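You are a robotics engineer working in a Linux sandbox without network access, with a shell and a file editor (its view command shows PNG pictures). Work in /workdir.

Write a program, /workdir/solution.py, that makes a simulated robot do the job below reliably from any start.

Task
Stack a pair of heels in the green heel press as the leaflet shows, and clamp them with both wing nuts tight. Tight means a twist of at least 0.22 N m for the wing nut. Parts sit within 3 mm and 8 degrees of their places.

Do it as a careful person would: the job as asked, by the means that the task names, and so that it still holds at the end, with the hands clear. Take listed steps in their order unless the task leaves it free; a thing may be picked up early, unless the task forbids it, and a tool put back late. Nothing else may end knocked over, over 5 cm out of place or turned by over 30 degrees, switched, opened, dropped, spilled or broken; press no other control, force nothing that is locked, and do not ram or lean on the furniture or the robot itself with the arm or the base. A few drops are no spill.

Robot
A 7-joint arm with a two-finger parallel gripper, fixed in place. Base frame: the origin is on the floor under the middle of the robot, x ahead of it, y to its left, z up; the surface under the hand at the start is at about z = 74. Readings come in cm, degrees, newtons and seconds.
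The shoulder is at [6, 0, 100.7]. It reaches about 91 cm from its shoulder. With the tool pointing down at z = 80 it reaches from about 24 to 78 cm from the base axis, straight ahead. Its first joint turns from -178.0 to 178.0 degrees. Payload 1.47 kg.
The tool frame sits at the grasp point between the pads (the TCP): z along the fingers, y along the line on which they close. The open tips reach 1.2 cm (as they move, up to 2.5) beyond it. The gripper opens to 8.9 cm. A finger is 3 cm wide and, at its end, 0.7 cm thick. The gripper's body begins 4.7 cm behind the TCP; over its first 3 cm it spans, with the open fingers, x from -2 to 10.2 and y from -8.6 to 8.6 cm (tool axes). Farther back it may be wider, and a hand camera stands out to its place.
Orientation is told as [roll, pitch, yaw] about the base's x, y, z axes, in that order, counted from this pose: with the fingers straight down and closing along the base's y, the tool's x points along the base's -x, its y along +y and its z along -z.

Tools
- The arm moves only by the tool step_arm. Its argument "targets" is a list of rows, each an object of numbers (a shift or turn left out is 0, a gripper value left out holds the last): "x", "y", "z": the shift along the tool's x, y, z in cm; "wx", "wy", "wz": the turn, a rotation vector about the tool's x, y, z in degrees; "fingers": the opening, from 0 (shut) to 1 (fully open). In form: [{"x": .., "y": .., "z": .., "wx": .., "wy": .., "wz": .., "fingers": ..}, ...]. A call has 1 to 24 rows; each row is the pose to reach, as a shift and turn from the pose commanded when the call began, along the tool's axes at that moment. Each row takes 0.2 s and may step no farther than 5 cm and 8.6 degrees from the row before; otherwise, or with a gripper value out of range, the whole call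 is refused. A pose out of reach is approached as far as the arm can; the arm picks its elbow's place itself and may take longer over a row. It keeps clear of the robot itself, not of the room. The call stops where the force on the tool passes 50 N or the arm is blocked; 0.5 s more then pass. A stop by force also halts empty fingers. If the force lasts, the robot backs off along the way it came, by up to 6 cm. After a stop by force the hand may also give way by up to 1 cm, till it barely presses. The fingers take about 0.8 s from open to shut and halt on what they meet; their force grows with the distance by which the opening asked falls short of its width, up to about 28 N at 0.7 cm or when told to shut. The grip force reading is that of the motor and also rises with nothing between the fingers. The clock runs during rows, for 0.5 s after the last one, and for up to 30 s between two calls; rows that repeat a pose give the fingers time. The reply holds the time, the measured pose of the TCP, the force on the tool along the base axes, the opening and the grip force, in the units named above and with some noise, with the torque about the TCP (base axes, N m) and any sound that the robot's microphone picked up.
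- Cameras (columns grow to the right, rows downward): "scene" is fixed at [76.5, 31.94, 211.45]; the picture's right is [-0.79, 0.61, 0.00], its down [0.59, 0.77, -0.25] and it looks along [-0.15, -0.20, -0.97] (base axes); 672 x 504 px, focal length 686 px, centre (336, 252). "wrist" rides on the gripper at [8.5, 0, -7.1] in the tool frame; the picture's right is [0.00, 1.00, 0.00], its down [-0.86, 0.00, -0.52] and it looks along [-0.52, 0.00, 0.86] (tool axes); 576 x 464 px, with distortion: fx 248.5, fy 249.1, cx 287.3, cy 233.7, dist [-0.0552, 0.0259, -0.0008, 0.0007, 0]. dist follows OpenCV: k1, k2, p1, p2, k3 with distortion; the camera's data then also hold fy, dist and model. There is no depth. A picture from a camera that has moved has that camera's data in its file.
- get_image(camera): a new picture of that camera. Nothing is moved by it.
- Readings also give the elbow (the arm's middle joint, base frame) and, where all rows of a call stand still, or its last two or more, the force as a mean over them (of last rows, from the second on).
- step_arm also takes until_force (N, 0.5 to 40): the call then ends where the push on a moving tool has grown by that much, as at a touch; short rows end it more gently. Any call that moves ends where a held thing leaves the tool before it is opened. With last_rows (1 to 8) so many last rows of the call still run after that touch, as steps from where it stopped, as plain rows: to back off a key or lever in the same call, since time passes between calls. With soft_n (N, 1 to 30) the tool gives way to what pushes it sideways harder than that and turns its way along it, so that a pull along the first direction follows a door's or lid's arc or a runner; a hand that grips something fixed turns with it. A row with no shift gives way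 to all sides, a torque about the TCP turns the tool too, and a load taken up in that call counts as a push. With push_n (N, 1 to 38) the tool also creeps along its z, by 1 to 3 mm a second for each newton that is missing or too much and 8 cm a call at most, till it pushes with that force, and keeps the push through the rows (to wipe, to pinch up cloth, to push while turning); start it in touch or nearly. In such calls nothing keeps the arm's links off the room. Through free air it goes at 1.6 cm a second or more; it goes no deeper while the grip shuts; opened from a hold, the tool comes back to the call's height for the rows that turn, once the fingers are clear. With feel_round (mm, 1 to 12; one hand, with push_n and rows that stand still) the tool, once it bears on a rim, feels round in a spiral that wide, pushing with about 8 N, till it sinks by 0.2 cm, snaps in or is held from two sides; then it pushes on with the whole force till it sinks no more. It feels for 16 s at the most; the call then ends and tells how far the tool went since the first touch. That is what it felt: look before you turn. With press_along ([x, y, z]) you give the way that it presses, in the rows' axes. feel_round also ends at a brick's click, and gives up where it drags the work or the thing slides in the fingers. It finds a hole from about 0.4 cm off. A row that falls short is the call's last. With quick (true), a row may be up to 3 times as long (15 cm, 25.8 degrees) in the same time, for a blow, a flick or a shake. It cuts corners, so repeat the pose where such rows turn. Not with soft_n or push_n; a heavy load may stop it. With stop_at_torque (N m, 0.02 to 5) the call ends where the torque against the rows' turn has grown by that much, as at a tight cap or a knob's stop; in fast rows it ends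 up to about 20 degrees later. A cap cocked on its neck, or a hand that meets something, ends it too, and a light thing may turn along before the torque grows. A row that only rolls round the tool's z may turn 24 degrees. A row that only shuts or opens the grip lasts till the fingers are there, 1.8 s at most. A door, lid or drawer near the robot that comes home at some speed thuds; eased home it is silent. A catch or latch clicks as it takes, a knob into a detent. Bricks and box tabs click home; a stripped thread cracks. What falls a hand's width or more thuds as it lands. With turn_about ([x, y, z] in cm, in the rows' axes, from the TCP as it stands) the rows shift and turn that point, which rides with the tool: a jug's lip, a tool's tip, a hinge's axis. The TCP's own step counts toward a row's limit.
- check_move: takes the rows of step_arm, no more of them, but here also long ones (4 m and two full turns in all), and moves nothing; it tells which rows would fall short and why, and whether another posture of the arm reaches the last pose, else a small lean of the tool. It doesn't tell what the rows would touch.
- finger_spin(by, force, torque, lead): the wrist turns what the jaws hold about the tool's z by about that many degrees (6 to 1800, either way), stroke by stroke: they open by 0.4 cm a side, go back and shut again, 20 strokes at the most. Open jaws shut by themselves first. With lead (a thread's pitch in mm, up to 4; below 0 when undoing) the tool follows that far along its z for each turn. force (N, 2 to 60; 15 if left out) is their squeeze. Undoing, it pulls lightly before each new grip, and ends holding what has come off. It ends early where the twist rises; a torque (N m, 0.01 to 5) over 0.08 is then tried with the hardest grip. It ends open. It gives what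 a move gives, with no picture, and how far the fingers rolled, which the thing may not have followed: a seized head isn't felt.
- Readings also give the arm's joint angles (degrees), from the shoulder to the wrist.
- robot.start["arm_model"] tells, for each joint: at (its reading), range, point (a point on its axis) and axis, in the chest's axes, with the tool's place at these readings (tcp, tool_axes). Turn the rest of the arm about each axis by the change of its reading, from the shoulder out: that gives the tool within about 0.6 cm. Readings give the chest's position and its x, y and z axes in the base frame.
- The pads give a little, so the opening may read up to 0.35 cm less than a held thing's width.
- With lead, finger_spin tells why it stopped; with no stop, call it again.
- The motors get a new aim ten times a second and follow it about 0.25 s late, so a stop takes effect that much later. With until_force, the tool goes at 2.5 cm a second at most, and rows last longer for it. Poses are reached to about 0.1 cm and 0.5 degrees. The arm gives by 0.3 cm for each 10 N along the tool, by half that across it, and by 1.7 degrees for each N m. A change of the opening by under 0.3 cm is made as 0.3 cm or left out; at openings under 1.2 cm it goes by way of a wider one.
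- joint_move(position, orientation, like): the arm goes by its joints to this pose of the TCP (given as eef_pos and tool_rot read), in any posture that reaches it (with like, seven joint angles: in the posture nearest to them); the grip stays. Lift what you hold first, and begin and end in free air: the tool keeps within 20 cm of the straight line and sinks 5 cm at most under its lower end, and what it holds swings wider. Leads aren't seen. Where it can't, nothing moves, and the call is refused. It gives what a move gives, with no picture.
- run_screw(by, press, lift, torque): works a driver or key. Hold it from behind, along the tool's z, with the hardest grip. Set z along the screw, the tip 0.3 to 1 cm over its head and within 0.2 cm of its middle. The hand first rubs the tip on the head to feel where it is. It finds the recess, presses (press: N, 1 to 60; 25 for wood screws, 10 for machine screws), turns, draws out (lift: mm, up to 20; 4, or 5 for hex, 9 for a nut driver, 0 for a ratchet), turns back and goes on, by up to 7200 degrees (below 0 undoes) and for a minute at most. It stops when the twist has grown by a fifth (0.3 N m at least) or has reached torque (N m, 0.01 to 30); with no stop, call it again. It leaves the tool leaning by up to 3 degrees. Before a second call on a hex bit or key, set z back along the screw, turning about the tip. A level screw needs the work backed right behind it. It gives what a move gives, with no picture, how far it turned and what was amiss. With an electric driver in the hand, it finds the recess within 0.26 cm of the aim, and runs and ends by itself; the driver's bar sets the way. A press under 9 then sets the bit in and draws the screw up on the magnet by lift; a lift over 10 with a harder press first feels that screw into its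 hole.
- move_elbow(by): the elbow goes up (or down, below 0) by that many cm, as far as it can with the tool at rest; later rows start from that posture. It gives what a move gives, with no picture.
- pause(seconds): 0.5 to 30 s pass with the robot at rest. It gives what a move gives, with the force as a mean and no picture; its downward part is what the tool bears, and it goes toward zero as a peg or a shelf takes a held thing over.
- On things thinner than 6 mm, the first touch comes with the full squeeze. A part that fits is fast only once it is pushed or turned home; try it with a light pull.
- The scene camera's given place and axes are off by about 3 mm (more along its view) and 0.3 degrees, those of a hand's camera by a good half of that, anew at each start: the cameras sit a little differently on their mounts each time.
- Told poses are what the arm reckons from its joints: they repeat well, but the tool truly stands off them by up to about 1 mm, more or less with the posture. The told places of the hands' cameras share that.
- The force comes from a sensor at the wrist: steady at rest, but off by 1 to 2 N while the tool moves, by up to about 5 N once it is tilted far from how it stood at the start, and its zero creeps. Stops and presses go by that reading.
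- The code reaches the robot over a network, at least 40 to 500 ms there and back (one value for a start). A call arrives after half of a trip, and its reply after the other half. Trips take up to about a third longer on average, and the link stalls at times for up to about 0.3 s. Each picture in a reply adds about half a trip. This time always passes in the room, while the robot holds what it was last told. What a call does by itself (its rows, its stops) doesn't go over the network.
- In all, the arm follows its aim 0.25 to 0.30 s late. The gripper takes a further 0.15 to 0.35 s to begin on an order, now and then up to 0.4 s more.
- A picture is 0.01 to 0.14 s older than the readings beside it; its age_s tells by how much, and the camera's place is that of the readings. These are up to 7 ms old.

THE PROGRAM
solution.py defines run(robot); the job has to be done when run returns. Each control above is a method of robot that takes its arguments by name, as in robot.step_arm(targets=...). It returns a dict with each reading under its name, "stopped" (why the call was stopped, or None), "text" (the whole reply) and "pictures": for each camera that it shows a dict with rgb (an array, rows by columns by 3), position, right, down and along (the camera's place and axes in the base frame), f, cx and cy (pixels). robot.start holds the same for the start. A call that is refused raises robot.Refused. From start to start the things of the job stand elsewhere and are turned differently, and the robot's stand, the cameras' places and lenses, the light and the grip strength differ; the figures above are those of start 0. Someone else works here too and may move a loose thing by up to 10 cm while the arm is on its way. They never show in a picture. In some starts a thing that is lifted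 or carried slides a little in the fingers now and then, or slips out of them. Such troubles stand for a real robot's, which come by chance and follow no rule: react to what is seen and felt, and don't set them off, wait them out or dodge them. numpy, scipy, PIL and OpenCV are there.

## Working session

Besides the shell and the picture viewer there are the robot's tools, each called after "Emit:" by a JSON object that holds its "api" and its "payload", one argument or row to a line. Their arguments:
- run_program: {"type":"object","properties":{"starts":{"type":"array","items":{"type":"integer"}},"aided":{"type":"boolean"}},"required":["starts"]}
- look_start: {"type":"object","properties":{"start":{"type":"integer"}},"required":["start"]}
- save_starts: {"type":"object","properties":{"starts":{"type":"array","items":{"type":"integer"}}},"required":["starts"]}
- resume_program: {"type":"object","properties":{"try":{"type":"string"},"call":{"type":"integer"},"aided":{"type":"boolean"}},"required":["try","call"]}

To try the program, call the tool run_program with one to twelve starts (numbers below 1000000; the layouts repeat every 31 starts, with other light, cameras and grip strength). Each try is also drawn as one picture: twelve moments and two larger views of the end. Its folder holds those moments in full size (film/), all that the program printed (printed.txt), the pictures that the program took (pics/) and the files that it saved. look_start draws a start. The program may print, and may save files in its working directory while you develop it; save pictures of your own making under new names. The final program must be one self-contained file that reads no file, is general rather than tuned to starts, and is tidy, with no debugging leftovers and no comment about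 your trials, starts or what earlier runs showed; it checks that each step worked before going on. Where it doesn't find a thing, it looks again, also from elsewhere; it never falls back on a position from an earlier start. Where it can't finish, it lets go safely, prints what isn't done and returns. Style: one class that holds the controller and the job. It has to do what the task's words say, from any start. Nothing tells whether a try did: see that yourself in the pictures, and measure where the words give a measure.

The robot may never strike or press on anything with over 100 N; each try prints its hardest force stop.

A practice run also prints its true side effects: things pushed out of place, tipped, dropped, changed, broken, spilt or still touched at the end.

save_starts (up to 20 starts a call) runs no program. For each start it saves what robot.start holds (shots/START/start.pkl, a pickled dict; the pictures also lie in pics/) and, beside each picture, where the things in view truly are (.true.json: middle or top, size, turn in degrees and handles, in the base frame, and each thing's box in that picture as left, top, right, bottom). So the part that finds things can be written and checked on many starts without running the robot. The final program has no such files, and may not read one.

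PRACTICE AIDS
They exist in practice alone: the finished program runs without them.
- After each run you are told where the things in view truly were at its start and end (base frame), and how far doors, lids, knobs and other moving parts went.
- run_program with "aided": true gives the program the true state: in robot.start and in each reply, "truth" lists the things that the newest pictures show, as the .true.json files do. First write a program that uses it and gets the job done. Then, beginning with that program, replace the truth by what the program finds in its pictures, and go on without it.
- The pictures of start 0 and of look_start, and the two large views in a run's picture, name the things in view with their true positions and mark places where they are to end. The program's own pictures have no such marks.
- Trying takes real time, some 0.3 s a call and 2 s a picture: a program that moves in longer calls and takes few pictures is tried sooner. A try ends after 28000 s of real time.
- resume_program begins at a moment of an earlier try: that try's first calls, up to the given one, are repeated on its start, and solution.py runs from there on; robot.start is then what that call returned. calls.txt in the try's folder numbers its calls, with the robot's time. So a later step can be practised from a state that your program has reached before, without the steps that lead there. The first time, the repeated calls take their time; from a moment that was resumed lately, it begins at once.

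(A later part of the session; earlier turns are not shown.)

```bash
cd /workdir && sed -n 420,820p src/f_job.py
```

```text
            grasps = grasps_for(kind, pose) + makeshift_grasps(kind, pose)
            grasp = self.best_grasp(kind, pose, grasps, obstacles)
        return grasp

    def pick(self, part):
        """Take up a part, after a last look at it from just above."""
        for _ in range(7):
            grasp = self.plan_for(part)
            if grasp is None:
                raise Mishap(f"the {part.kind} cannot be got at")
            hover = raised(grasp.tool, HOVER)
            if alike(self.tool, hover):
                return self.close_on(part, grasp)
            if not self.travel(posture(hover, grasp.joints)):
                self.bad_grasps += [grasp.tool] * 2
                continue
            self.observe()
            if not any(part is other for other in self.loose):
                raise Mishap(f"the {part.kind} is no longer where it was")
        raise Mishap(f"the {part.kind} was not made out well enough")

    def close_on(self, part, grasp):
        self.glide(raised(grasp.tool, 3.5), opening=grasp.opening)
        self.set_fingers(grasp.opening)
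        lowest = tip_height(grasp.tool, grasp.span)
        swing = (tip_reach(grasp.span - 0.2) - tip_reach(self.opening)) * -grasp.tool[2, 2]
        height = grasp.tool[2, 3]
        self.bad_grasps.append(grasp.tool)
        part.views, part.trust = [], 0.1
        blocked = self.glide(raised(grasp.tool, 0.3), 0.4, until_force=4)
        if not blocked and lowest < 0.4:
            if self.lower(height - lowest - swing - 0.5, 0.12, 4):
                height = self.tool[2, 3] + swing + lowest
            blocked = height > grasp.tool[2, 3] + 0.4
        if blocked:
            raise Mishap(f"the fingers met something beside the {part.kind}")
        self.glide(raised(grasp.tool, height - grasp.tool[2, 3]))
        self.set_fingers(0)
        if not 0.5 * grasp.span < self.opening < grasp.span + 0.8:
            self.set_fingers(grasp.opening + 0.5)
            raise Mishap(f"the fingers missed the {part.kind}")
        self.forget(part)
        self.held = SimpleNamespace(kind=part.kind, width=self.opening, final=grasp.final,
                                    grip=inverse(grasp.tool) @ part.pose)
        self.rise(4.5)
        self.check_grip()
        self.bad_grasps.pop()

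    def check_grip(self):
        """See how the part sits in the fingers; tell how far it has shifted since last seen."""
        held, view = self.held, self.picture()
        pose, agree = fit_in_hand(view, held.kind, self.tool, held.grip)
        if agree < 0.45:
            held.final = False
            return 0.0
        before, held.grip = held.grip, inverse(self.tool) @ pose
        points = MODELS[held.kind].skin
        return np.linalg.norm(carry(held.grip, points) - carry(before, points), axis=1).max()

    def resting_places(self, margin):
        """Tool poses that lay the held part `margin` clear of all else, each with its rest."""
        kind, obstacles = self.held.kind, self.obstacles()
        room = cv2.distanceTransform((self.bare > 0).astype(np.uint8), cv2.DIST_L2, 3) * MAP_CELL
        places = box(np.arange(-70, 80, 2.5), np.arange(-70, 70, 2.5), (BENCH_Z,))
        reach = np.linalg.norm((places - SHOULDER)[:, :2], axis=1)
        keep = (reach > 28) & (reach < 67) & (room[self.map_cells(places)] > 2)
        places, reach = places[keep], reach[keep]
        effort = (np.linalg.norm((places - self.tool[:3, 3])[:, :2], axis=1) + abs(reach - 48)
                  + 0.5 * np.linalg.norm(places - self.press[:3, 3], axis=1)
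                  - 3 * np.minimum(room[self.map_cells(places)], 11))
        options = []
        for release, rest, cost in ways_to_rest(kind):
            tool = release @ inverse(self.held.grip)
            drop = max(0, 0.05 - carry(tool, finger_probes(self.opening))[:, 2].min())
            if tool[2, 2] > -0.4 or drop > 0.7:
                continue
            points = places[:, None] + carry(rest, MODELS[kind].skin[::3]) * (1, 1, 0)
            costs = (effort + cost + 60 * drop
                     + 0.05 * np.linalg.norm(untwist(inverse(self.tool) @ tool)[3:]))
            options += [(costs[i], places[i], raised(tool, drop), rest)
                        for i in np.nonzero(room[self.map_cells(points)].min(1) > 0.7)[0]]
        for _, place, tool, rest in sorted(options, key=lambda option: option[0]):
            footprint = level((place + carry(rest, MODELS[kind].skin))[:, :2], BENCH_Z - 3)
            if gaps(footprint, obstacles).min() > margin:
                yield shift(*place) @ tool, shift(*place) @ rest

    def ways_down(self, margin, choosy):
        """Ways to set the held part down; if `choosy`, so that it can be taken up properly."""
        kind, obstacles, checks = self.held.kind, self.obstacles(), 0
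        for tool, pose in islice(self.resting_places(margin), 3000):
            if finger_gap(tool, self.opening + 1.6, obstacles) < 0.6:
                continue
            joints = working_posture(tool, obstacles, 4)
            if joints is None or self.risk(joints, self.opening) > 6:
                continue
            if choosy:
                checks += 1
                if checks > 250:
                    return
                grasps = [grasp for grasp in grasps_for(kind, pose) if grasp.final]
                again = strain(joints) < 60 and self.best_grasp(kind, pose, grasps, obstacles)
                if not again or again.cost > 30:
                    continue
            yield tool, pose, posture(raised(tool, 4), joints)

    def set_down(self):
        """Lay the held part on the bench, out of the way."""
        for margin, choosy in ((4.0, True), (1.2, True), (1.0, False)):
            for tool, pose, above in islice(self.ways_down(margin, choosy), 3):
                if self.travel(above):
                    return self.release_at(pose, tool)
        raise Mishap(f"there is no free place for the {self.held.kind}")

    def release_at(self, pose, tool):
        if not self.glide(raised(tool, 0.7), 0.5, until_force=4):
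            self.lower(tool[2, 3] - 1.0, 0.12, 4)
        kind = self.held.kind
        self.let_go(1.6)
        self.loose.append(SimpleNamespace(kind=kind, pose=pose, views=[], trust=0.1))
        self.rise(HOVER)
        self.observe()

    def let_go(self, spare):
        self.held = None
        self.set_fingers(self.opening + spare)

    def move_away(self, part, depth=0):
        """Set a part down elsewhere and look at the place where it lay."""
        place = part.pose[:3, 3].copy()
        self.take(part, depth)
        self.set_down()
        self.look_at(place, 26)

    def take(self, part, depth=0):
        """Pick up a part, first moving away a neighbour that blocks it."""
        if self.plan_for(part) is None and depth < 2:
            near = sorted((other for other in self.loose if other is not part
                           and apart(other.pose, part.pose) < 17),
                          key=lambda other: apart(other.pose, part.pose) + 20 * (other.kind == BAR))
            for other in near:
                if self.plan_for(part, other) is not None:
                    self.move_away(other, depth + 1)
                    break
        self.pick(part)

    def fetch(self, kind):
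        """Take up the part of a kind that is easiest to get."""
        if not self.parts(kind):
            self.search(kind)
        if not self.parts(kind):
            raise Mishap(f"no {kind} was found")
        plans = [(self.plan_for(part), part) for part in self.parts(kind)]
        part = min(plans, key=lambda plan: plan[0].cost if plan[0] else 1e3)[1]
        if kind == NUT:
            self.inspect_nut(part)
            if is_rolled(part.pose) and self.press_wings(part):
                self.inspect_nut(part)
        self.take(part)

    def inspect_nut(self, nut):
        """Look at a nut along its bore, which shows how it lies."""
        yaws = heading(under_nut(nut.pose)) + np.array([90, -90, 60, -60, 120, -120])
        if self.aim_camera(carry(nut.pose, (0, 0, 1.15)), 18, yaws, (0, 12)):
            self.observe()
        if not any(nut is part for part in self.loose):
            raise Mishap("the wing nut is no longer where it was")

    def press_wings(self, nut):
        """Tip both wings of a rolled nut onto the bench; tell whether there was room for it."""
        obstacles = self.obstacles((nut,))
        for yaw in (-90, 90):
            tool = pinch(under_nut(nut.pose) @ shift(y=-0.65 - PAD_HALF), yaw, 0, 0, 2.7, 0.3, 0).tool
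            joints = working_posture(tool, obstacles)
            if joints is None or finger_gap(tool, 2.7, obstacles) < 0.3:
                continue
            if self.travel(posture(raised(tool, HOVER), joints)):
                self.glide(raised(tool, 2.5), opening=2.7)
                self.glide(tool, 0.12, until_force=4)
                self.rise(HOVER)
                nut.views, nut.trust = [], 0.1
                return True
        return False

    # ---- mounting

    def line_up(self, seat, height):
        """Hold the part level above its seat, as it is seen to sit in the fingers now."""
        for _ in range(3):
            self.glide(raised(seat, height) @ inverse(self.held.grip))
            if self.check_grip() < 0.15:
                break

    def feel_for_hole(self):
        """Press the held part down gently and slide it round until it sinks."""
        self.run_rows(np.zeros((3, 6)), push_n=6, feel_round=3,
                      press_along=(-self.tool[2, :3]).tolist())

    def thread_on(self, seat):
        """Bring the held part down over its pins or studs; tell whether it is home."""
        kind = self.held.kind
        entry = entry_height(kind, seat.pose, self.press)
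        above = raised(seat.pose, entry + 2) @ inverse(self.held.grip)
        if not self.travel(posture(above, seat.joints)):
            return False
        for offset in SEARCH_OFFSETS[:3 if kind in LAYERS else None]:
            self.line_up(seat.pose, entry + 0.8)
            if not self.held.final:
                return False
            tool = shift(*offset) @ seat.pose @ inverse(self.held.grip)
            self.glide(raised(tool, entry + 0.35))
            if not self.glide(raised(tool, entry - 0.7), 0.08, until_force=3):
                break
            if kind in LAYERS:
                self.feel_for_hole()
                if self.tool[2, 3] < tool[2, 3] + entry - 0.6:
                    break
            self.rise(1.0)
        else:
            return False
        nearly = tool[2, 3] + seat.drop + 0.4
        if self.tool[2, 3] > nearly and not self.lower(nearly, 0.35, 14):
            self.lower(nearly - 1.0, 0.1, 9)
        return self.tool[2, 3] < nearly

    def stack(self, kind):
        """One go at getting a flat part onto the press."""
        self.fetch(kind)
        seat = self.best_seat(kind, self.held.grip, self.opening, self.obstacles())
        if not (self.held.final and seat is not None and self.thread_on(seat)):
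            return self.put_aside()
        self.let_go(1.3)
        self.stacked.append(SimpleNamespace(kind=kind, pose=seat.pose))
        self.rise(HOVER)
        view = self.picture()
        pose = fit([view], kind, seat.pose, (0.1, 0.1, 0.3, 0, 0, 2))
        if support(view, kind, pose)[0] < 0.4 or colour_gap(face_tones(view, kind, pose), kind) > 4:
            self.stacked.pop()
            raise Mishap(f"the {kind} is not on the press")

    def wrist_roll(self):
        return (bearing(self.tool) - heading(self.tool) + 180) % 360 - 180

    def roll_wrist(self, roll, step, **options):
        """Turn the hand about its own axis to a roll; tell why it stopped short, if it did."""
        angle = roll - self.wrist_roll()
        count = int(abs(angle) / step) + 1
        for calls in np.array_split(np.ones(count), count // 24 + 1):
            steps = np.cumsum(calls)[:, None] * (0, 0, 0, 0, 0, angle / count)
            stopped = self.run_rows(steps, **options)
            if stopped:
                break
        return stopped

    def go_over_stud(self, stud, roll):
        joints = posture(on_stud(stud, 0, 5.5))
        if joints is None or not self.travel(np.r_[joints[:6], joints[6] + roll]):
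            raise Mishap("a stud cannot be reached")

    def screw_on(self):
        """One go at getting a wing nut onto the thread of a free stud."""
        self.fetch(NUT)
        if not (self.held.final and self.held.width < 2 and self.catch_thread()):
            self.put_aside()

    def catch_thread(self):
        """Set the held nut on a stud, turn it and pull at it; tell whether it stays there."""
        stud = min(self.seats(NUT), key=lambda seat: apart(seat, self.tool))
        self.go_over_stud(stud, -155)
        seat = shift(*stud[:3, 3]) @ turn(Z, heading(self.tool @ self.held.grip))
        self.line_up(seat, 0.8)
        if not self.held.final or self.held.grip[2, 2] > -0.98:
            return False
        tool = seat @ inverse(self.held.grip)
        self.glide(raised(tool, 0.4))
        self.lower(tool[2, 3] - 0.8, 0.08, 3)
        self.feel_for_hole()
        if not 0.15 < tool[2, 3] - self.tool[2, 3] < 0.8:
            return False
        self.roll_wrist(100, 8, push_n=6, turn_about=self.held.grip[:3, 3].tolist())
        height = self.tool[2, 3]
        self.glide(raised(self.tool, 1.0), 0.08, until_force=10)
        if self.tool[2, 3] > height + 0.35:
            return False
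        gap = STUD_TOP - BAR_TOP - LEAD_IN - THREAD_PITCH * 255 / 360
        self.stacked.append(SimpleNamespace(kind=NUT, stud=stud, pose=raised(stud, -0.8), gap=gap,
                                            roll=self.wrist_roll() - WING_PLAY))
        self.let_go(ROUND_THE_WINGS - self.opening)
        self.rise(HOVER)
        return True

    def grip_hub(self, nut):
        """Wind the wrist back and grip a nut on its stud; give the torque read before gripping."""
        roll = (nut.roll + 120) % 180 - 120
        tool = on_stud(nut.stud, roll)
        if apart(self.tool, tool) < 1 and self.tool[2, 3] < tool[2, 3] + 1:
            self.roll_wrist(roll, 23)
        else:
            self.clear_press()
            self.set_fingers(ROUND_THE_WINGS)
            self.go_over_stud(nut.stud, roll)
            if self.glide(raised(tool, 0.3), 0.5, until_force=5):
                raise Mishap("the fingers met something beside a stud")
        self.glide(tool)
        zero = self.torque[2]
        self.set_fingers(0)
        if abs(self.opening - 2 * HUB_RADIUS) > 0.6:
            self.set_fingers(ROUND_THE_WINGS)
            raise Mishap("the fingers did not close on the hub of a wing nut")
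        return zero

    def stroke(self, nut, torque, angle):
        """Turn a nut by up to an angle, slowly where it goes hard; tell whether it met the torque."""
        zero = self.grip_hub(nut)
        start = self.wrist_roll()
        end = min(start + angle + WING_PLAY, 110)
        stopped = met = False
        for _ in range(30):
            if met or (self.wrist_roll() > end - 2 and not stopped):
                break
            load = self.torque[2] - zero
            hard = stopped or load > FREE_RUNNING - 0.02
            step = 0.7 if hard else 12 if nut.gap > 0.1 else 2.5
            roll = self.wrist_roll() + 23 * step
            stopped = bool(self.roll_wrist(
                roll if hard else min(roll, end), step,
                stop_at_torque=max(torque - load, 0.03) if hard else FREE_RUNNING))
            met = hard and stopped
        nut.roll = self.wrist_roll() - WING_PLAY
        nut.gap -= THREAD_PITCH * (nut.roll - start) / 360
        self.set_fingers(ROUND_THE_WINGS)
        return met

    def clamp(self):
        """Run both nuts down to just above the bar, then tighten them by turns."""
        nuts = [part for part in self.stacked[::-1] if part.kind == NUT]
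        for nut in nuts:
            for _ in range(16):
                angle = (nut.gap - 0.05) / THREAD_PITCH * 360
                if angle < 15 or self.stroke(nut, TIGHT, angle):
                    break
        for torque in (SNUG, TIGHT, TIGHT):
            for _ in range(14):
                nuts.reverse()
                if all([self.stroke(nut, torque, 60) for nut in nuts]):
                    break
            else:
                raise Mishap("the wing nuts did not come tight")

    def put_aside(self):
        if self.held is not None:
            self.clear_press()
            self.set_down()

    def clear_press(self):
        """Rise until fingers and part are above the pins and studs, if they are among them."""
        if apart(self.tool, self.press) < 16:
            lowest = self.tool[2, 3] - 3
            self.rise(max(self.press[2, 3] + STUD_TOP + 1.5 - lowest, 0.5))

    # ---- the whole job

    def persist(self, step, done, aim):
        """Repeat a step until its aim is reached, backing off and looking after each mishap."""
        troubled = False
        for _ in range(14):
            try:
                if troubled:
                    self.recover()
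                troubled = False
                if done():
                    return
                step()
            except Mishap as mishap:
                print(f"Trying again: {mishap}.")
                troubled = True
        raise Mishap(f"could not {aim}")

    def recover(self):
        self.rise(5)
        self.put_aside()
        self.observe()

    def run(self):
        self.find_press()
        self.survey()
        for kind in LAYERS:
            self.persist(lambda: self.search(kind),
                         lambda: len(self.parts(kind)) >= self.needed(kind), f"find each {kind}")
        for kind in WANTED:
            self.persist(self.screw_on if kind == NUT else lambda: self.stack(kind),
                         lambda: not self.needed(kind), f"put each {kind} in place")
        self.clamp()
        self.rise(15)


def run(robot):
    HeelPressJob(robot).run()
```

```bash
cd /workdir && cat dbg/trace.py dv.py ed.py t9.py; cat dbg/e12.py; ls runs | tail -12
```

```text
# ======================= debugging wrapper (not part of the final program)
import pickle, traceback, time as _time
np.set_printoptions(suppress=True,precision=2,linewidth=200)
LOG=open('log.txt','w')
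def L(*a): print(*a,file=LOG,flush=True)
def PS(p): return '(%.2f %.2f %.2f y%.1f t%.1f)'%(*p[:3,3],heading(p),tilt(p))
class Rec:
    def __init__(s,robot): s._r=robot; s.start=robot.start; s.Refused=robot.Refused; s.n=0; s.truth={}; s.pics=0; s.last=robot.start; s.q=robot.start.get('joint angles')
    def __getattr__(s,name):
        f=getattr(s._r,name)
        def call(**kw):
            s.n+=1
            try: d=f(**kw)
            except Exception as e: L('   #%d %s REFUSED %s'%(s.n,name,e),s.q,np.array(kw.get('like',0)),np.array(kw.get('position',0))); raise
            s.last=d; s.q=d.get('joint angles',s.q)
            for ln in d['text'].split('\n'):
                if 'sound' in ln or 'heard' in ln: L('SOUND',s.n,ln)
            if name!='get_image':
                o={k:v for k,v in kw.items() if k not in('targets','position','orientation','like')}
                t=kw.get('targets'); 
                L('      #%d %s %s %s t%.0f %s %s F%s T%s w%.2f %s'%(s.n,name[:4],(len(t),{k:round(v,2) for k,v in t[-1].items() if abs(v)>.02 or k=='fingers'}) if t else '',o or '',d['time'],d['eef_pos'],d['tool_rot'],d['wrist_force'],d['wrist_torque'],d['grip_width'],(d['stopped'] or '')[:70]),*(('q',np.round(d['joint angles']).astype(int),'dq %.0f'%abs(np.array(d['joint angles'])-kw['like']).max()) if 'like' in kw else ()))
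            return d
        return call
class Traced(HeelPressJob):
    def picture(s):
        v=super().picture(); d=s.robot.last; P=dict(d['pictures']['wrist']); P['rgb']=cv2.imencode('.png',P['rgb'])[1]
        P.update(tp=s.tool[:3,3],tR=s.tool[:3,:3],grip=s.opening,truth=d.get('truth'),mount=s.mount,press=s.press,held=s.held and (s.held.kind,s.held.grip),
                 loose=[(p.kind,p.pose) for p in s.loose],stacked=[(p.kind,p.pose) for p in s.stacked],leaflets=s.leaflets,rack=s.rack)
        pickle.dump(P,open('c%04d.pkl'%s.robot.n,'wb')); L('      #%d picture'%s.robot.n); s.truth=d.get('truth') or []
        return v
    def err(s,kind,pose):
        m=MODELS[kind]; c=carry(pose,(0,0,1.15) if kind==NUT else (0,BREAST_Y+m.length/2 if kind in LAYERS else 0,m.thickness/2))
        T=[t for t in getattr(s,'truth',[]) if t['name']==kind]
        if not T: return ''
        t=min(T,key=lambda t:np.linalg.norm(c-t['centre'])); return 'err %s yaw %.0f/%s tilt %.0f/%s'%(c-t['centre'],heading(pose),t['yaw'],tilt(pose),t['tilt'])
    def check_grip(s):
        r=super().check_grip(); h=s.held; v=untwist(h.grip@(turn(X,180) if h.kind!=NUT else np.eye(4)))
        L('    grip',h.kind,h.grip[:3,3],'up',h.grip[:3,2],'x',h.grip[:3,0],'shift %.2f'%r,'final',h.final,'agree %.2f'%AG[0],s.err(h.kind,s.tool@h.grip)); return r
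    def close_on(s,part,g):
        L('  grasp',part.kind,PS(part.pose),'tool y%.0f lean %.0f'%(heading(g.tool),180-tilt(g.tool)),'span %.1f open %.1f cost %.0f final %s'%(g.span,g.opening,g.cost,g.final),s.err(part.kind,part.pose)); return super().close_on(part,g)
    def stroke(s,nut,t,a):
        g=nut.gap; r=super().stroke(nut,t,a); L('  stroke x%.0f T%.2f gap %.3f->%.3f'%(nut.stud[0,3],t,g,nut.gap),r); return r
    def feel_for_hole(s):
        z=s.tool[2,3]; super().feel_for_hole(); L('  feel',s.robot.last.get('the tool went since the first touch'),'dz %.2f'%(s.tool[2,3]-z),(s.robot.last['stopped'] or '')[:60])
    def release_at(s,pose,*a):
        L('  set down',PS(pose)); return super().release_at(pose,*a)
    def survey(s):
        L('press',PS(s.press),'mount',untwist(s.mount),'leaflets',[PS(l) for l in s.leaflets]); super().survey()
        L('known',[p.kind[:4] for p in s.loose],'rack',s.rack is not None and PS(s.rack)); cv2.imwrite('bare.png',((s.bare[::-1]+1)*127).astype(np.uint8))
    def save(s):
        st={k:v for k,v in vars(s).items() if k not in('robot','truth')}
        st['loose']=[SimpleNamespace(**{**vars(p),'views':[]}) for p in s.loose]
        pickle.dump(st,open('state%04d.pkl'%s.robot.n,'wb'))
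    def fetch(s,kind):
        L('FETCH',kind,'at call',s.robot.n,'cpu %.0f'%_time.process_time()); s.save(); return super().fetch(kind)
AG=[0]; _fih=fit_in_hand
def fit_in_hand(*a):
    r=_fih(*a); AG[0]=r[1]; return r
_mi=Mishap.__init__
def _init(s,m): L('MISHAP',m); _mi(s,m)
Mishap.__init__=_init
def run(robot):
    job=Traced(Rec(robot))
    try: job.run()
    except Exception: L(traceback.format_exc()); print(traceback.format_exc()[-200:])
    L('END cpu %.0f'%_time.process_time())
def resumed(robot,path):
    job=Traced(Rec(robot)); st=pickle.load(open(path,'rb'))
    for k in('tool','joints','opening','force','torque'): st.pop(k,None)
    vars(job).update(st); job.trail=[]; job.clutter=st.get('clutter',job.bare<-1); job.robot.n=int(path[-8:-4]); return job
def guarded(f):
    try: f()
    except Exception: L(traceback.format_exc()[-900:]); print(traceback.format_exc()[-150:])
import pickle,cv2,numpy as np,json,glob,time
from mont import mont
import lib
from lib import *
np.set_printoptions(suppress=True,precision=2,linewidth=200)
def load(f): return pickle.load(open(f,'rb'))
def oldview(f):
    P=load(f); return make_view(P,None,frame(P['tR'],P['tp']),P['grip'])
def draw(view,items,scale=1.5,crop=None,mask=True):
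    im=np.clip(255*(view.rgb/255)**.75,0,255).astype(np.uint8)[:,:,::-1].copy()
    if mask:
        e=cv2.morphologyEx(view.usable,cv2.MORPH_GRADIENT,np.ones((2,2))); im[e>0]=(255,0,255)
    x0=y0=0
    if crop is not None:
        c=project(view,np.array(crop[0],float)); r=crop[1]; x0,y0=int(c[0]-r),int(c[1]-r)
        im=cv2.warpAffine(im,np.float32([[1,0,-x0],[0,1,-y0]]),(2*r,2*r))
    im=cv2.resize(im,None,fx=scale,fy=scale,interpolation=cv2.INTER_CUBIC)
    for it in items:
        kind,pose=it[:2]
        e=visible_edges(view,kind,pose); px=(project(view,carry(pose,e[:,:3]))-(x0,y0)+.5)*scale-.5
        for p in px: cv2.circle(im,tuple(np.round(p*16).astype(int).tolist()),10,(0,255,0),-1,cv2.LINE_AA,4)
        if len(it)>2: cv2.putText(im,it[2],tuple(px.mean(0).astype(int).tolist()),0,.45,(0,255,255),1)
    return im
def start_views(n):
    d=load(f'shots/{n}/start.pkl'); tool=frame(Rotation.from_euler('xyz',d['tool_rot'],degrees=True).as_matrix(),d['eef_pos'])@TOOL_DOWN
    return make_view(d['pictures']['scene']),make_view(d['pictures']['wrist'],None,tool,d['grip_width'])
def truth(n):
    out={}
    for c in('wrist','scene'):
        j=json.load(open(f'shots/{n}/pics/000_{c}.true.json'))
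        for t in [v for v in j.values() if isinstance(v,list)][0]: out[(t['name'],tuple(t['centre']))]=t
    return list(out.values())
def views(n,run=9):
    return {t:oldview(f'runs/{run:03d}_start{n}/{t}.pkl') for t in 'p0 p1 p2 p3 p4 s0 s1 s2 s3'.split()}
def calib(n,V):
    P=load(f'runs/009_start{n}/P.pkl')
    sc=[]
    for Q in(P,P@turn(Z,180)):
        Q=fit([V['p0']],PRESS,Q,(1,1,.1,0,0,3),reaches=(9,7,5,3.5,2.5,2)); sc.append((support(V['p0'],PRESS,Q)[0],Q))
    Q=max(sc,key=lambda a:a[0])[1]
    vs=[V[f'p{i}'] for i in range(5)]
    Q=fit(vs,PRESS,Q,(.5,.5,.3,0,0,1),reaches=(6,4,3,2.5,2,2),mount_spread=(.2,.2,.3,.25,.25,.25))
    m=inverse(vs[0].told)@vs[0].eye
    for v in V.values(): v.eye=v.told@m
    return Q,m,[s for s,_ in sc]
def truth_run(n,run=9):
    out={}
    for f in sorted(glob.glob(f'runs/{run:03d}_start{n}/*.pkl')):
        P=load(f)
        if isinstance(P,dict):
            for t in P.get('truth') or []: out[(t['name'],tuple(t['centre']))]=t
    return list(out.values())
import os
def cached(n):
    f=f'v/cal{n}.pkl'; V=views(n)
    if not os.path.exists(f):
        Q,m,_=calib(n,V); pickle.dump((Q,m,spot_leaflets([start_views(n)[0],V['p0'],V['s0'],V['s3']],Q)),open(f,'wb'))
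    Q,m,Ls=load(f)
    for v in V.values():
        v.eye=v.told@m
        for L in Ls: hide(v,carry(L,MODELS[LEAFLET].pieces[0]))
        for p in MODELS[PRESS].pieces[:3]: hide(v,carry(Q,p))
    return V,Q,Ls,truth_run(n)
def centre_of(k,p):
    if k==NUT: return carry(p,(0,0,1.15))
    m=MODELS[k]; return carry(p,(0,BREAST_Y+m.length/2 if k in LAYERS else 0,m.thickness/2))
def cview(f):
    P=load(f); P['rgb']=cv2.imdecode(P['rgb'],1); return make_view(P,P['mount'],frame(P['tR'],P['tp']),P['grip']),P
def job_from(f):
    j=HeelPressJob.__new__(HeelPressJob); j.chance=np.random.default_rng(0); vars(j).update(load(f)); j.clutter=getattr(j,'clutter',j.bare<-1); return j
def PS(p): return '(%.2f %.2f %.2f y%.1f t%.1f)'%(*p[:3,3],heading(p),tilt(p))
def sub(path,*pairs):
    path='/workdir/src/'+path if '/' not in path else path
    s=open(path).read()
    for a,b in pairs:
        if isinstance(a,tuple):
            i=s.index(a[0]); j=s.index(a[1],i) if a[1] else len(s); s=s[:i]+b+s[j:]
        else:
            assert s.count(a)==1,(path,a,s.count(a)); s=s.replace(a,b)
    open(path,'w').write(s)
import sys
from dv import *
run=sys.argv[1]; ims=[]
for n in sys.argv[2:]:
    v,P=cview(f'runs/{run}/c{int(n):04d}.pkl'); tool=frame(P['tR'],P['tp'])
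    items=list(P['loose'])+list(P['stacked'])
    if P['held']: items.append((P['held'][0],tool@P['held'][1])); c=(tool@P['held'][1])[:3,3]
    else:
        near=sorted(P['loose']+P['stacked'][-1:],key=lambda it:np.linalg.norm(it[1][:3,3]-carry(tool,(0,0,6))))
        c=near[0][1][:3,3]
    ims.append(draw(v,items,2.2,(c,90),False)); cv2.putText(ims[-1],n,(5,20),0,.6,(0,255,255),2)
while len(ims)%3: ims.append(ims[0]*0)
cv2.imwrite('v/a.png',np.vstack([np.hstack(ims[i:i+3]) for i in range(0,len(ims),3)]))
import glob as _g
def run(robot):
    job=resumed(robot,sorted(_g.glob('/workdir/runs/027_start88/state*.pkl'))[-1]); job.robot.n=571
    def yaw():
        d=job.robot.get_image(camera='wrist')
        T=[t for t in d['truth'] if t['name']==NUT and np.linalg.norm(np.array(t['centre'][:2])-job.tool[:2,3])<2]
        B=[t for t in d['truth'] if t['name'] in(BAR,CAUL)]
        return T[0]['yaw'] if T else 999
    def go():
        job.loose=[]; r0=job.wrist_roll(); y0=yaw(); L('START',r0,y0,job.joints)
        def ramp_(lim,n,step):
            out=[]
            for i in range(n):
                job.run_rows([[0,0,0,0,0,step]]*3); y=yaw()
                out.append('%.0f/%.0f:%d'%((job.wrist_roll()-r0+180)%360-180,(y0-y+180)%360-180,round(100*job.torque[2])))
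                if step>0 and job.torque[2]>lim: break
            L('RAMP',' '.join(out),'w',job.opening,job.force)
        ramp_(1.1,22,1.5)
        job.set_fingers(ROUND_THE_WINGS); job.rise(6)
    guarded(go)
027_start66
027_start67
027_start78
027_start79
027_start84
027_start87
027_start88
027_start92
028_start65
029_start84
030_start65
031_start88
```

```bash
cd /workdir && cat dbg/e10.py dbg/e11.py; grep -vE "#[0-9]+ (join|pict|step)" runs/030_start65/log.txt | cut -c1-900 | head -20; grep -vE "#[0-9]+ (join|pict|step)" runs/028_start65/log.txt | cut -c1-600 | head; grep -vE "#[0-9]+ (join|pict|step)" runs/031_start88/log.txt | cut -c1-600 | head; grep -E "stroke|FETCH wing" runs/027_start65/log.txt
```

```text
def run(robot):
    job=resumed(robot,'/workdir/runs/027_start65/state0444.pkl'); job.robot.n=713
    def probe(x):
        p=carry(job.press,(x,0,BAR_TOP)); tool=shift(*p)@shift(z=2.49)@hand(bearing(job.press))
        tool=shift(*p)@shift(z=2.49)@hand(heading(job.press)+90)
        job.travel(posture(raised(tool,4))); job.set_fingers(0); job.glide(raised(tool,.4)); out=[]
        for _ in range(2):
            job.run_rows(np.zeros((3,6))); f0=job.force[2]
            job.lower(tool[2,3]-.6,.05,4); job.run_rows(np.zeros((3,6))); out.append('%.3f F%.1f'%(job.tool[2,3]-tool[2,3],job.force[2]-f0)); job.rise(.3)
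        job.rise(4); L('PROBE',x,out)
    def go():
        job.loose=[]; A=job.stacked[-1]; stud=job.seats(NUT)[0]
        B=SimpleNamespace(kind=NUT,stud=stud,pose=raised(stud,-.8),gap=0,roll=0); job.stacked.append(B)
        nuts=sorted((A,B),key=lambda n:-n.stud[0,3])
        for nut,yaw in zip(nuts,(68,-85)):
            nut.roll=(bearing(nut.stud)-yaw)%180-180
            for yw in (-90,):
                if job.aim_camera(carry(nut.stud,(0,0,-1.1)),16,(yw,yw+15,yw-15,yw+30,yw-30),(75,65,55)): job.picture(); L('PIC',job.robot.n)
        for x in(-6,0,6): probe(x)
        hi,lo=nuts
        def ramp_(nut,lim,n,step=6):
            job.grip_hub(nut); out=[]; r0=job.wrist_roll()
            for i in range(n):
                job.run_rows([[0,0,0,0,0,step/2],[0,0,0,0,0,step]]+[[0,0,0,0,0,step]]*2); out.append('%.0f:%.2f'%(job.wrist_roll()-r0,job.torque[2]))
                if step>0 and job.torque[2]>lim: break
            L('NUT','hi' if nut is hi else 'lo',' '.join(out),'w',job.opening,'F',job.force)
            nut.roll=job.wrist_roll()-(10 if step>0 else -10); job.set_fingers(ROUND_THE_WINGS)
        ramp_(hi,.3,6,4)
        ramp_(lo,1,14,-8)
        ramp_(hi,.3,12,4)
        job.rise(6)
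        for x in(-6,0,6): probe(x)
    guarded(go)
import glob as _g
def run(robot):
    job=resumed(robot,sorted(_g.glob('/workdir/runs/027_start84/state*.pkl'))[-1]); job.robot.n=680
    def yaw(nut):
        d=job.robot.get_image(camera='wrist')
        T=[t for t in d['truth'] if t['name']==NUT and np.linalg.norm(np.array(t['centre'][:2])-nut.stud[:2,3])<2]
        return T[0]['yaw'] if T else 999
    def go():
        job.loose=[]; A=job.stacked[-1]; stud=job.seats(NUT)[0]
        B=SimpleNamespace(kind=NUT,stud=stud,pose=raised(stud,-.8),gap=0,roll=0); job.stacked.append(B)
        nut,other=sorted((A,B),key=lambda n:-n.stud[0,3])
        nut.roll=(bearing(nut.stud)-134)%180; nut.roll-=180*(nut.roll>60)
        job.grip_hub(nut); r0=job.wrist_roll(); y0=yaw(nut); L('START',r0,y0)
        def ramp_(lim,n,step):
            out=[]
            for i in range(n):
                job.run_rows([[0,0,0,0,0,step]]*3); y=yaw(nut)
                out.append('%.0f/%.0f:%d'%((job.wrist_roll()-r0+180)%360-180,(y0-y+180)%360-180,round(100*job.torque[2])))
                if step>0 and job.torque[2]>lim: break
            L('RAMP',' '.join(out),'w',job.opening)
        ramp_(.6,22,2)
        ramp_(1,30,-2.5)
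        ramp_(1,8,-7)
        ramp_(1,10,7)
        ramp_(.6,35,2.5)
        job.set_fingers(ROUND_THE_WINGS); job.rise(6)
    guarded(go)
START 101.13124623979746 98.0 [ 24.2  28.7 -29.5 103.   17.6  52.6  89.5]
RAMP 1/0:29 3/2:34 4/3:38 5/4:36 7/6:39 8/7:42 w 1.63 [-0.4 -1.1  0.3]
RAMP 3/7:-13 -5/7:-11 -12/7:-3 -19/7:-5 -26/7:2 -33/7:-2 -39/2:-29 -46/-5:-24 -54/-13:-10 -61/-20:-5 -68/-27:-5 -75/-34:-3 w 1.6 [-4.5 -1.1  1.6]
RAMP -68/-28:4 -61/-21:4 -54/-14:8 -47/-8:14 -40/-8:13 -33/-8:8 -26/-8:6 -19/-8:1 -12/-8:-6 -5/-5:19 w 1.63 [-0.2 -0.5  0.3]
RAMP -3/-4:26 -1/-2:24 0/0:21 3/2:26 4/3:38 7/7:4 9/9:4 11/11:3 13/13:3 15/15:3 17/17:4 19/19:3 21/21:3 23/23:4 25/25:2 27/27:3 29/29:4 31/31:3 33/33:1 35/35:4 37/37:4 39/39:3 41/41:3 43/43:2 45/45:4 w 1.6 [ 1.4 -2.6 -0.5]
PIC 715
PIC 717
PROBE -6 ['-0.165 F0.1', '-0.175 F0.1']
PROBE 0 ['-0.215 F0.2', '-0.235 F0.7']
PROBE 6 ['-0.285 F-0.1', '-0.265 F0.4']
NUT hi 4:0.05 8:-0.03 12:0.00 16:-0.03 20:-0.03 24:0.07 w 1.6 F [-1.6  2.2 -0.2]
NUT lo -8:-0.05 -17:0.05 -24:-0.17 -32:-0.15 -40:-0.16 -48:-0.16 -56:-0.17 -64:-0.17 -72:-0.16 -80:-0.13 272:-0.13 264:-0.10 256:-0.09 248:-0.06 w 1.6 F [1.7 2.9 0.3]
NUT hi 4:-0.04 8:-0.05 12:0.03 16:0.04 20:0.03 23:0.05 28:0.05 32:0.05 36:0.04 40:0.05 43:0.06 47:0.06 w 1.6 F [-3.5  1.7 -0.1]
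PROBE -6 ['-0.175 F0.4', '-0.145 F0.1']
PROBE 0 ['-0.195 F0.0', '-0.235 F0.5']
START -157.0063926614207 -37.0 [-86.6 -38.3  87.9 135.9  47.3  57.7 167.9]
RAMP 2/2:6 3/3:6 4/4:7 6/6:6 7/7:7 9/9:7 10/11:8 12/12:6 14/14:8 15/15:8 16/16:8 18/18:8 20/20:8 21/21:9 23/23:9 24/24:10 25/25:11 26/28:-3 26/28:-1 27/28:8 27/28:9 27/28:7 w 1.59 [ 2.5  3.1 -0.1]
FETCH wing nut at call 305 cpu 84
FETCH wing nut at call 324 cpu 89
FETCH wing nut at call 345 cpu 97
FETCH wing nut at call 367 cpu 103
FETCH wing nut at call 389 cpu 110
FETCH wing nut at call 416 cpu 116
FETCH wing nut at call 444 cpu 121
  stroke x42 T0.42 gap 0.681->0.616 False
  stroke x42 T0.42 gap 0.616->0.553 False
  stroke x42 T0.42 gap 0.553->0.491 False
  stroke x42 T0.42 gap 0.491->0.428 False
  stroke x42 T0.42 gap 0.428->0.366 False
  stroke x42 T0.42 gap 0.366->0.304 False
  stroke x42 T0.42 gap 0.304->0.241 False
  stroke x42 T0.42 gap 0.241->0.179 False
  stroke x42 T0.42 gap 0.179->0.116 False
  stroke x42 T0.42 gap 0.116->0.054 False
  stroke x63 T0.42 gap 0.681->0.615 False
  stroke x63 T0.42 gap 0.615->0.553 False
  stroke x63 T0.42 gap 0.553->0.491 False
  stroke x63 T0.42 gap 0.491->0.429 False
  stroke x63 T0.42 gap 0.429->0.366 False
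  stroke x63 T0.42 gap 0.366->0.304 False
  stroke x63 T0.42 gap 0.304->0.241 False
  stroke x63 T0.42 gap 0.241->0.179 False
  stroke x63 T0.42 gap 0.179->0.120 True
  stroke x63 T0.20 gap 0.120->0.116 True
  stroke x42 T0.20 gap 0.054->0.033 False
  stroke x42 T0.20 gap 0.033->0.012 False
  stroke x63 T0.20 gap 0.116->0.114 True
  stroke x63 T0.20 gap 0.114->0.111 True
  stroke x42 T0.20 gap 0.012->-0.008 False
  stroke x42 T0.20 gap -0.008->-0.030 False
  stroke x63 T0.20 gap 0.111->0.111 True
  stroke x63 T0.20 gap 0.111->0.110 True
  stroke x42 T0.20 gap -0.030->-0.033 True
  stroke x42 T0.42 gap -0.033->-0.058 False
  stroke x63 T0.42 gap 0.110->0.109 True
  stroke x63 T0.42 gap 0.109->0.109 True
  stroke x42 T0.42 gap -0.058->-0.067 True
  stroke x42 T0.42 gap -0.067->-0.068 True
  stroke x63 T0.42 gap 0.109->0.109 True
```

```bash
cd /workdir && for d in runs/02[4-7]_start*; do n=$(grep -c "slipped out" $d/log.txt); echo "$d slips $n grasps $(grep -c '  grasp' $d/log.txt)"; done; for s in 67 87; do echo == $s; grep -B9 "MISHAP the .* slipped" runs/027_start$s/log.txt | cut -c1-210 | head -64; done
```

```text
runs/024_start9 slips 0 grasps 0
runs/025_start9 slips 0 grasps 0
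runs/026_start31 slips 1 grasps 21
runs/026_start34 slips 0 grasps 17
runs/026_start36 slips 3 grasps 8
runs/026_start48 slips 0 grasps 2
runs/027_start64 slips 0 grasps 17
runs/027_start65 slips 0 grasps 21
runs/027_start66 slips 1 grasps 23
runs/027_start67 slips 1 grasps 9
runs/027_start78 slips 0 grasps 7
runs/027_start79 slips 0 grasps 21
runs/027_start84 slips 0 grasps 21
runs/027_start87 slips 4 grasps 14
runs/027_start88 slips 0 grasps 22
runs/027_start92 slips 0 grasps 24
== 67
      #110 step (12, {'z': 1.27}) {'until_force': 4} t201 [40.57, 34.07, 76.04] [0.0, 0.0, 74.9] F[-1.2, -1.6, 4.7] T[-0.04, 0.04, 0.04] w6.14 stopped in row 10: the force on the tool changed by as much as was 
      #111 step (2, {'x': 0.07, 'y': 0.02, 'z': -0.43, 'wz': -0.39})  t203 [40.48, 33.91, 76.3] [0.0, 0.1, 75.4] F[-0.1, 0.1, 0.0] T[-0.01, -0.03, 0.0] w6.75 
      #112 step (1, {'fingers': 0.0})  t205 [40.49, 33.91, 76.31] [0.0, 0.0, 75.4] F[0.0, 0.1, 0.0] T[-0.01, -0.02, -0.01] w5.18 
      #113 step (5, {'z': -4.5})  t206 [40.56, 33.92, 80.87] [0.0, 0.0, 75.3] F[-0.2, 0.1, 0.1] T[-0.02, -0.03, 0.0] w5.18 
      #114 picture
    grip oxblood lift [-0.08 -0.22  2.23] up [-0.05 -0.01 -1.  ] x [-1.    0.01  0.05] shift 0.30 final True agree 0.84 err [-0.09  0.03  0.14] yaw 76/75.0 tilt 3/1
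      #115 join   t211 [56.07, 8.44, 87.92] [-0.4, -2.7, 179.6] F[0.0, 0.1, -0.5] T[-0.03, -0.01, 0.01] w5.18  q [  7  15   2 113   0  55  10] dq 2
      #116 join   t212 [56.12, 8.46, 83.92] [-0.4, -2.7, 179.6] F[-0.1, -0.1, 0.1] T[0.01, -0.01, 0.0] w5.18  q [  7  18   2 115   0  49  10] dq 1
      #117 step (2, {'x': 0.07, 'y': 0.04, 'z': 1.16, 'wx': 0.07, 'wy': -0.15, 'wz': -0.12})  t212 [56.11, 8.43, 83.64] [-0.4, -2.7, 179.6] F[-0.1, -0.1, 0.3] T[0.01, -0.01, 0.0] w2.43 stopped in row 1: the hel
MISHAP the oxblood lift slipped out of the fingers
== 87
      #21 picture
  grasp dark lift (68.97 -43.59 73.98 y-52.1 t0.0) tool y-42 lean 12 span 6.1 open 7.6 cost 3 final True err [ 0.04  0.08 -0.02] yaw -52/-52.0 tilt 0/0
      #22 step (3, {'x': -0.84, 'y': -0.1, 'z': 3.39, 'wx': -0.05, 'wy': 0.2, 'wz': -0.24, 'fingers': 0.86})  t69 [69.23, -43.39, 79.94] [0.2, 12.2, 138.1] F[-0.2, 0.4, 0.0] T[-0.06, -0.03, 0.01] w7.69 
      #23 step (1, {'fingers': 0.86})  t70 [69.25, -43.38, 80.01] [0.2, 12.2, 138.0] F[-0.4, 0.3, -0.1] T[-0.06, -0.06, 0.02] w7.69 
      #24 step (10, {'x': -0.69, 'y': -0.08, 'z': 3.18, 'wx': 0.19, 'wy': -0.2, 'wz': 0.06}) {'until_force': 4} t72 [69.37, -43.31, 76.71] [0.2, 12.2, 138.0] F[-0.2, 0.5, 0.3] T[-0.07, -0.03, 0.01] w7.69 
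      #25 step (12, {'x': -0.27, 'z': 1.23}) {'until_force': 4} t75 [69.36, -43.31, 75.93] [0.0, 11.8, 138.0] F[-0.6, 0.8, 1.2] T[-0.03, -0.01, 0.01] w7.72 stopped in row 12: the force on the tool changed by as
      #26 step (2, {'x': 0.07, 'y': 0.06, 'z': -0.5, 'wy': 0.2, 'wz': 0.06})  t76 [69.25, -43.34, 76.4] [0.1, 12.3, 138.1] F[0.0, 0.4, -0.1] T[-0.06, 0.0, 0.0] w7.69 
      #27 step (1, {'fingers': 0.0})  t79 [69.4, -43.45, 76.86] [0.3, 12.5, 138.0] F[-0.4, 0.9, 3.7] T[-0.15, 0.08, -0.01] w5.78 
      #28 step (4, {'x': 0.97, 'y': 0.02, 'z': -4.39})  t80 [69.33, -43.36, 80.97] [-0.1, 12.1, 137.9] F[0.0, 0.4, 0.0] T[-0.05, -0.01, 0.01] w3.07 stopped in row 4: the held thing left the tool; the commanded 
MISHAP the dark lift slipped out of the fingers
--
      #51 step (10, {'x': 0.02, 'y': 0.06, 'z': 3.22, 'wx': -0.1, 'wz': 0.06}) {'until_force': 4} t123 [49.51, -4.95, 76.56] [-0.1, 0.0, 89.9] F[-0.1, 0.4, 0.2] T[-0.05, -0.03, 0.02] w7.36 
      #52 step (12, {'z': 1.29}) {'until_force': 4} t126 [49.65, -4.98, 76.0] [0.0, 0.0, 89.9] F[-1.0, 0.6, 5.5] T[0.0, 0.05, -0.01] w6.47 stopped in row 10: the force on the tool changed by as much as was ask
      #53 step (2, {'x': -0.03, 'y': 0.11, 'z': -0.48, 'wz': 0.06})  t127 [49.41, -4.89, 76.18] [0.0, 0.0, 89.9] F[0.0, 0.2, -0.2] T[-0.03, -0.01, 0.01] w7.33 
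      #54 step (1, {'fingers': 0.0})  t129 [49.44, -4.91, 76.2] [0.0, 0.0, 89.9] F[0.0, 0.0, -0.3] T[0.0, -0.02, 0.01] w5.81 
      #55 step (5, {'z': -4.5})  t130 [49.34, -4.92, 80.7] [0.0, 0.0, 89.9] F[0.0, 0.3, -0.5] T[-0.03, -0.02, 0.0] w5.81 
      #56 picture
    grip dark lift [-0.01 -0.66  2.25] up [-0.01 -0.   -1.  ] x [-1.    0.    0.01] shift 0.08 final True agree 0.80 err [ 0.1   0.09 -0.05] yaw 90/90.0 tilt 0/0
      #57 join   t132 [49.31, -4.87, 84.71] [0.0, 0.0, 89.9] F[-0.2, 0.4, -0.4] T[-0.04, -0.04, 0.0] w5.81  q [-12   4   5 134   0  42  84] dq 1
      #58 join   t136 [61.72, -26.84, 87.81] [-0.2, -0.1, -121.7] F[-1.2, -0.3, 0.0] T[0.05, -0.18, 0.02] w3.60 the held thing left the tool; the commanded pose is now the measured o q [-26  34   0  85   0  61 
MISHAP the dark lift slipped out of the fingers
--
      #64 picture
  grasp dark lift (68.57 -43.71 73.99 y-63.4 t0.0) tool y-53 lean 12 span 6.1 open 7.6 cost 54 final True err [ 0.1   0.06 -0.01] yaw -63/-64.0 tilt 0/0
      #65 step (3, {'x': -0.74, 'y': -0.03, 'z': 3.44, 'wx': 0.04, 'wy': -0.1, 'wz': -0.2, 'fingers': 0.86})  t154 [68.94, -43.55, 79.92] [0.1, 11.7, 126.5] F[0.0, 0.6, -0.1] T[-0.09, -0.02, 0.01] w7.59 
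      #66 step (1, {'fingers': 0.86})  t155 [68.95, -43.54, 79.93] [0.1, 11.7, 126.5] F[-0.1, 0.5, 0.0] T[-0.07, -0.03, 0.01] w7.59 
      #67 step (9, {'x': -0.67, 'z': 3.09, 'wx': 0.12, 'wy': 0.3, 'wz': -0.1}) {'until_force': 4} t158 [68.96, -43.54, 76.79] [0.1, 12.2, 126.5] F[0.0, 0.3, -0.4] T[-0.04, -0.02, 0.02] w7.59 
      #68 step (12, {'x': -0.28, 'z': 1.27}) {'until_force': 4} t160 [68.91, -43.49, 75.98] [0.0, 12.1, 126.5] F[-0.7, 0.7, 0.7] T[-0.05, -0.08, 0.03] w7.59 stopped in row 10: the force on the tool changed by a
      #69 step (2, {'x': 0.14, 'z': -0.46, 'wx': 0.02, 'wy': -0.1, 'wz': -0.1})  t162 [68.93, -43.49, 76.43] [0.1, 12.1, 127.1] F[0.1, 0.3, 0.0] T[-0.03, -0.01, 0.01] w7.59 
      #70 step (1, {'fingers': 0.0})  t163 [69.05, -43.53, 76.84] [0.2, 12.5, 127.1] F[0.5, 0.1, 3.5] T[-0.1, 0.13, 0.02] w5.78 
      #71 step (5, {'x': 0.97, 'z': -4.39})  t165 [68.88, -43.5, 80.78] [0.1, 12.2, 127.0] F[0.2, 0.8, 0.0] T[-0.11, 0.02, 0.0] w0.36 stopped in row 5: the held thing left the tool; the commanded pose is 
MISHAP the dark lift slipped out of the fingers
--
      #204 step (2, {'x': -0.14, 'y': 0.04, 'z': 0.42, 'wx': -0.35, 'wz': -0.1})  t424 [62.02, -31.94, 82.22] [0.1, -0.3, -89.7] F[-0.3, -0.3, 0.0] T[0.04, -0.06, 0.01] w5.81 
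      #205 step (14, {'x': 0.04, 'y': -0.02, 'z': 0.97, 'wx': 0.05, 'wy': -0.29, 'wz': -0.1}) {'until_force': 3} t427 [62.02, -31.95, 81.28] [0.4, -0.6, -89.8] F[0.0, 0.0, 0.0] T[-0.01, -0.02, 0.01] w5.81 
      #206 step (10, {'x': 0.03, 'y': -0.02, 'z': 2.93}) {'until_force': 14} t430 [62.06, -31.95, 78.66] [0.3, -0.5, -89.7] F[-1.0, 0.7, 4.2] T[0.08, 0.06, 0.03] w5.81 
      #207 step (15, {'z': 1.31}) {'until_force': 9} t432 [62.06, -31.97, 78.62] [0.4, -0.6, -89.8] F[-0.6, 0.4, 0.9] T[-0.02, -0.04, 0.01] w5.81 stopped in row 8: the force on the tool changed by as much as wa
      #208 step (7, {'x': -0.09, 'y': 0.06, 'z': -8.61})  t434 [61.99, -31.86, 87.24] [0.0, -0.7, -89.7] F[-0.5, -0.1, 0.2] T[0.01, -0.09, 0.01] w5.81 
      #209 join   t436 [48.03, -24.94, 84.38] [-0.1, -0.5, -89.8] F[0.1, 0.3, -0.1] T[-0.05, -0.02, 0.01] w5.81  q [ -31   13    1  123   -1   44 -120] dq 1
      #210 join   t437 [48.05, -24.97, 80.32] [-0.2, -0.5, -89.8] F[-0.2, -0.4, -0.1] T[0.06, -0.06, 0.02] w5.81  q [ -31   18    1  124   -1   38 -120] dq 0
  set down (47.50 -25.00 74.00 y-90.0 t0.0)
      #211 step (8, {'x': 0.07, 'z': 3.3, 'wx': -0.25, 'wy': -0.09, 'wz': -0.23}) {'until_force': 4} t439 [47.97, -24.93, 77.96] [0.0, -0.8, -89.2] F[-0.2, 0.2, 0.0] T[-0.05, -0.07, 0.02] w4.72 stopped in row 5
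MISHAP the dark lift slipped out of the fingers
```

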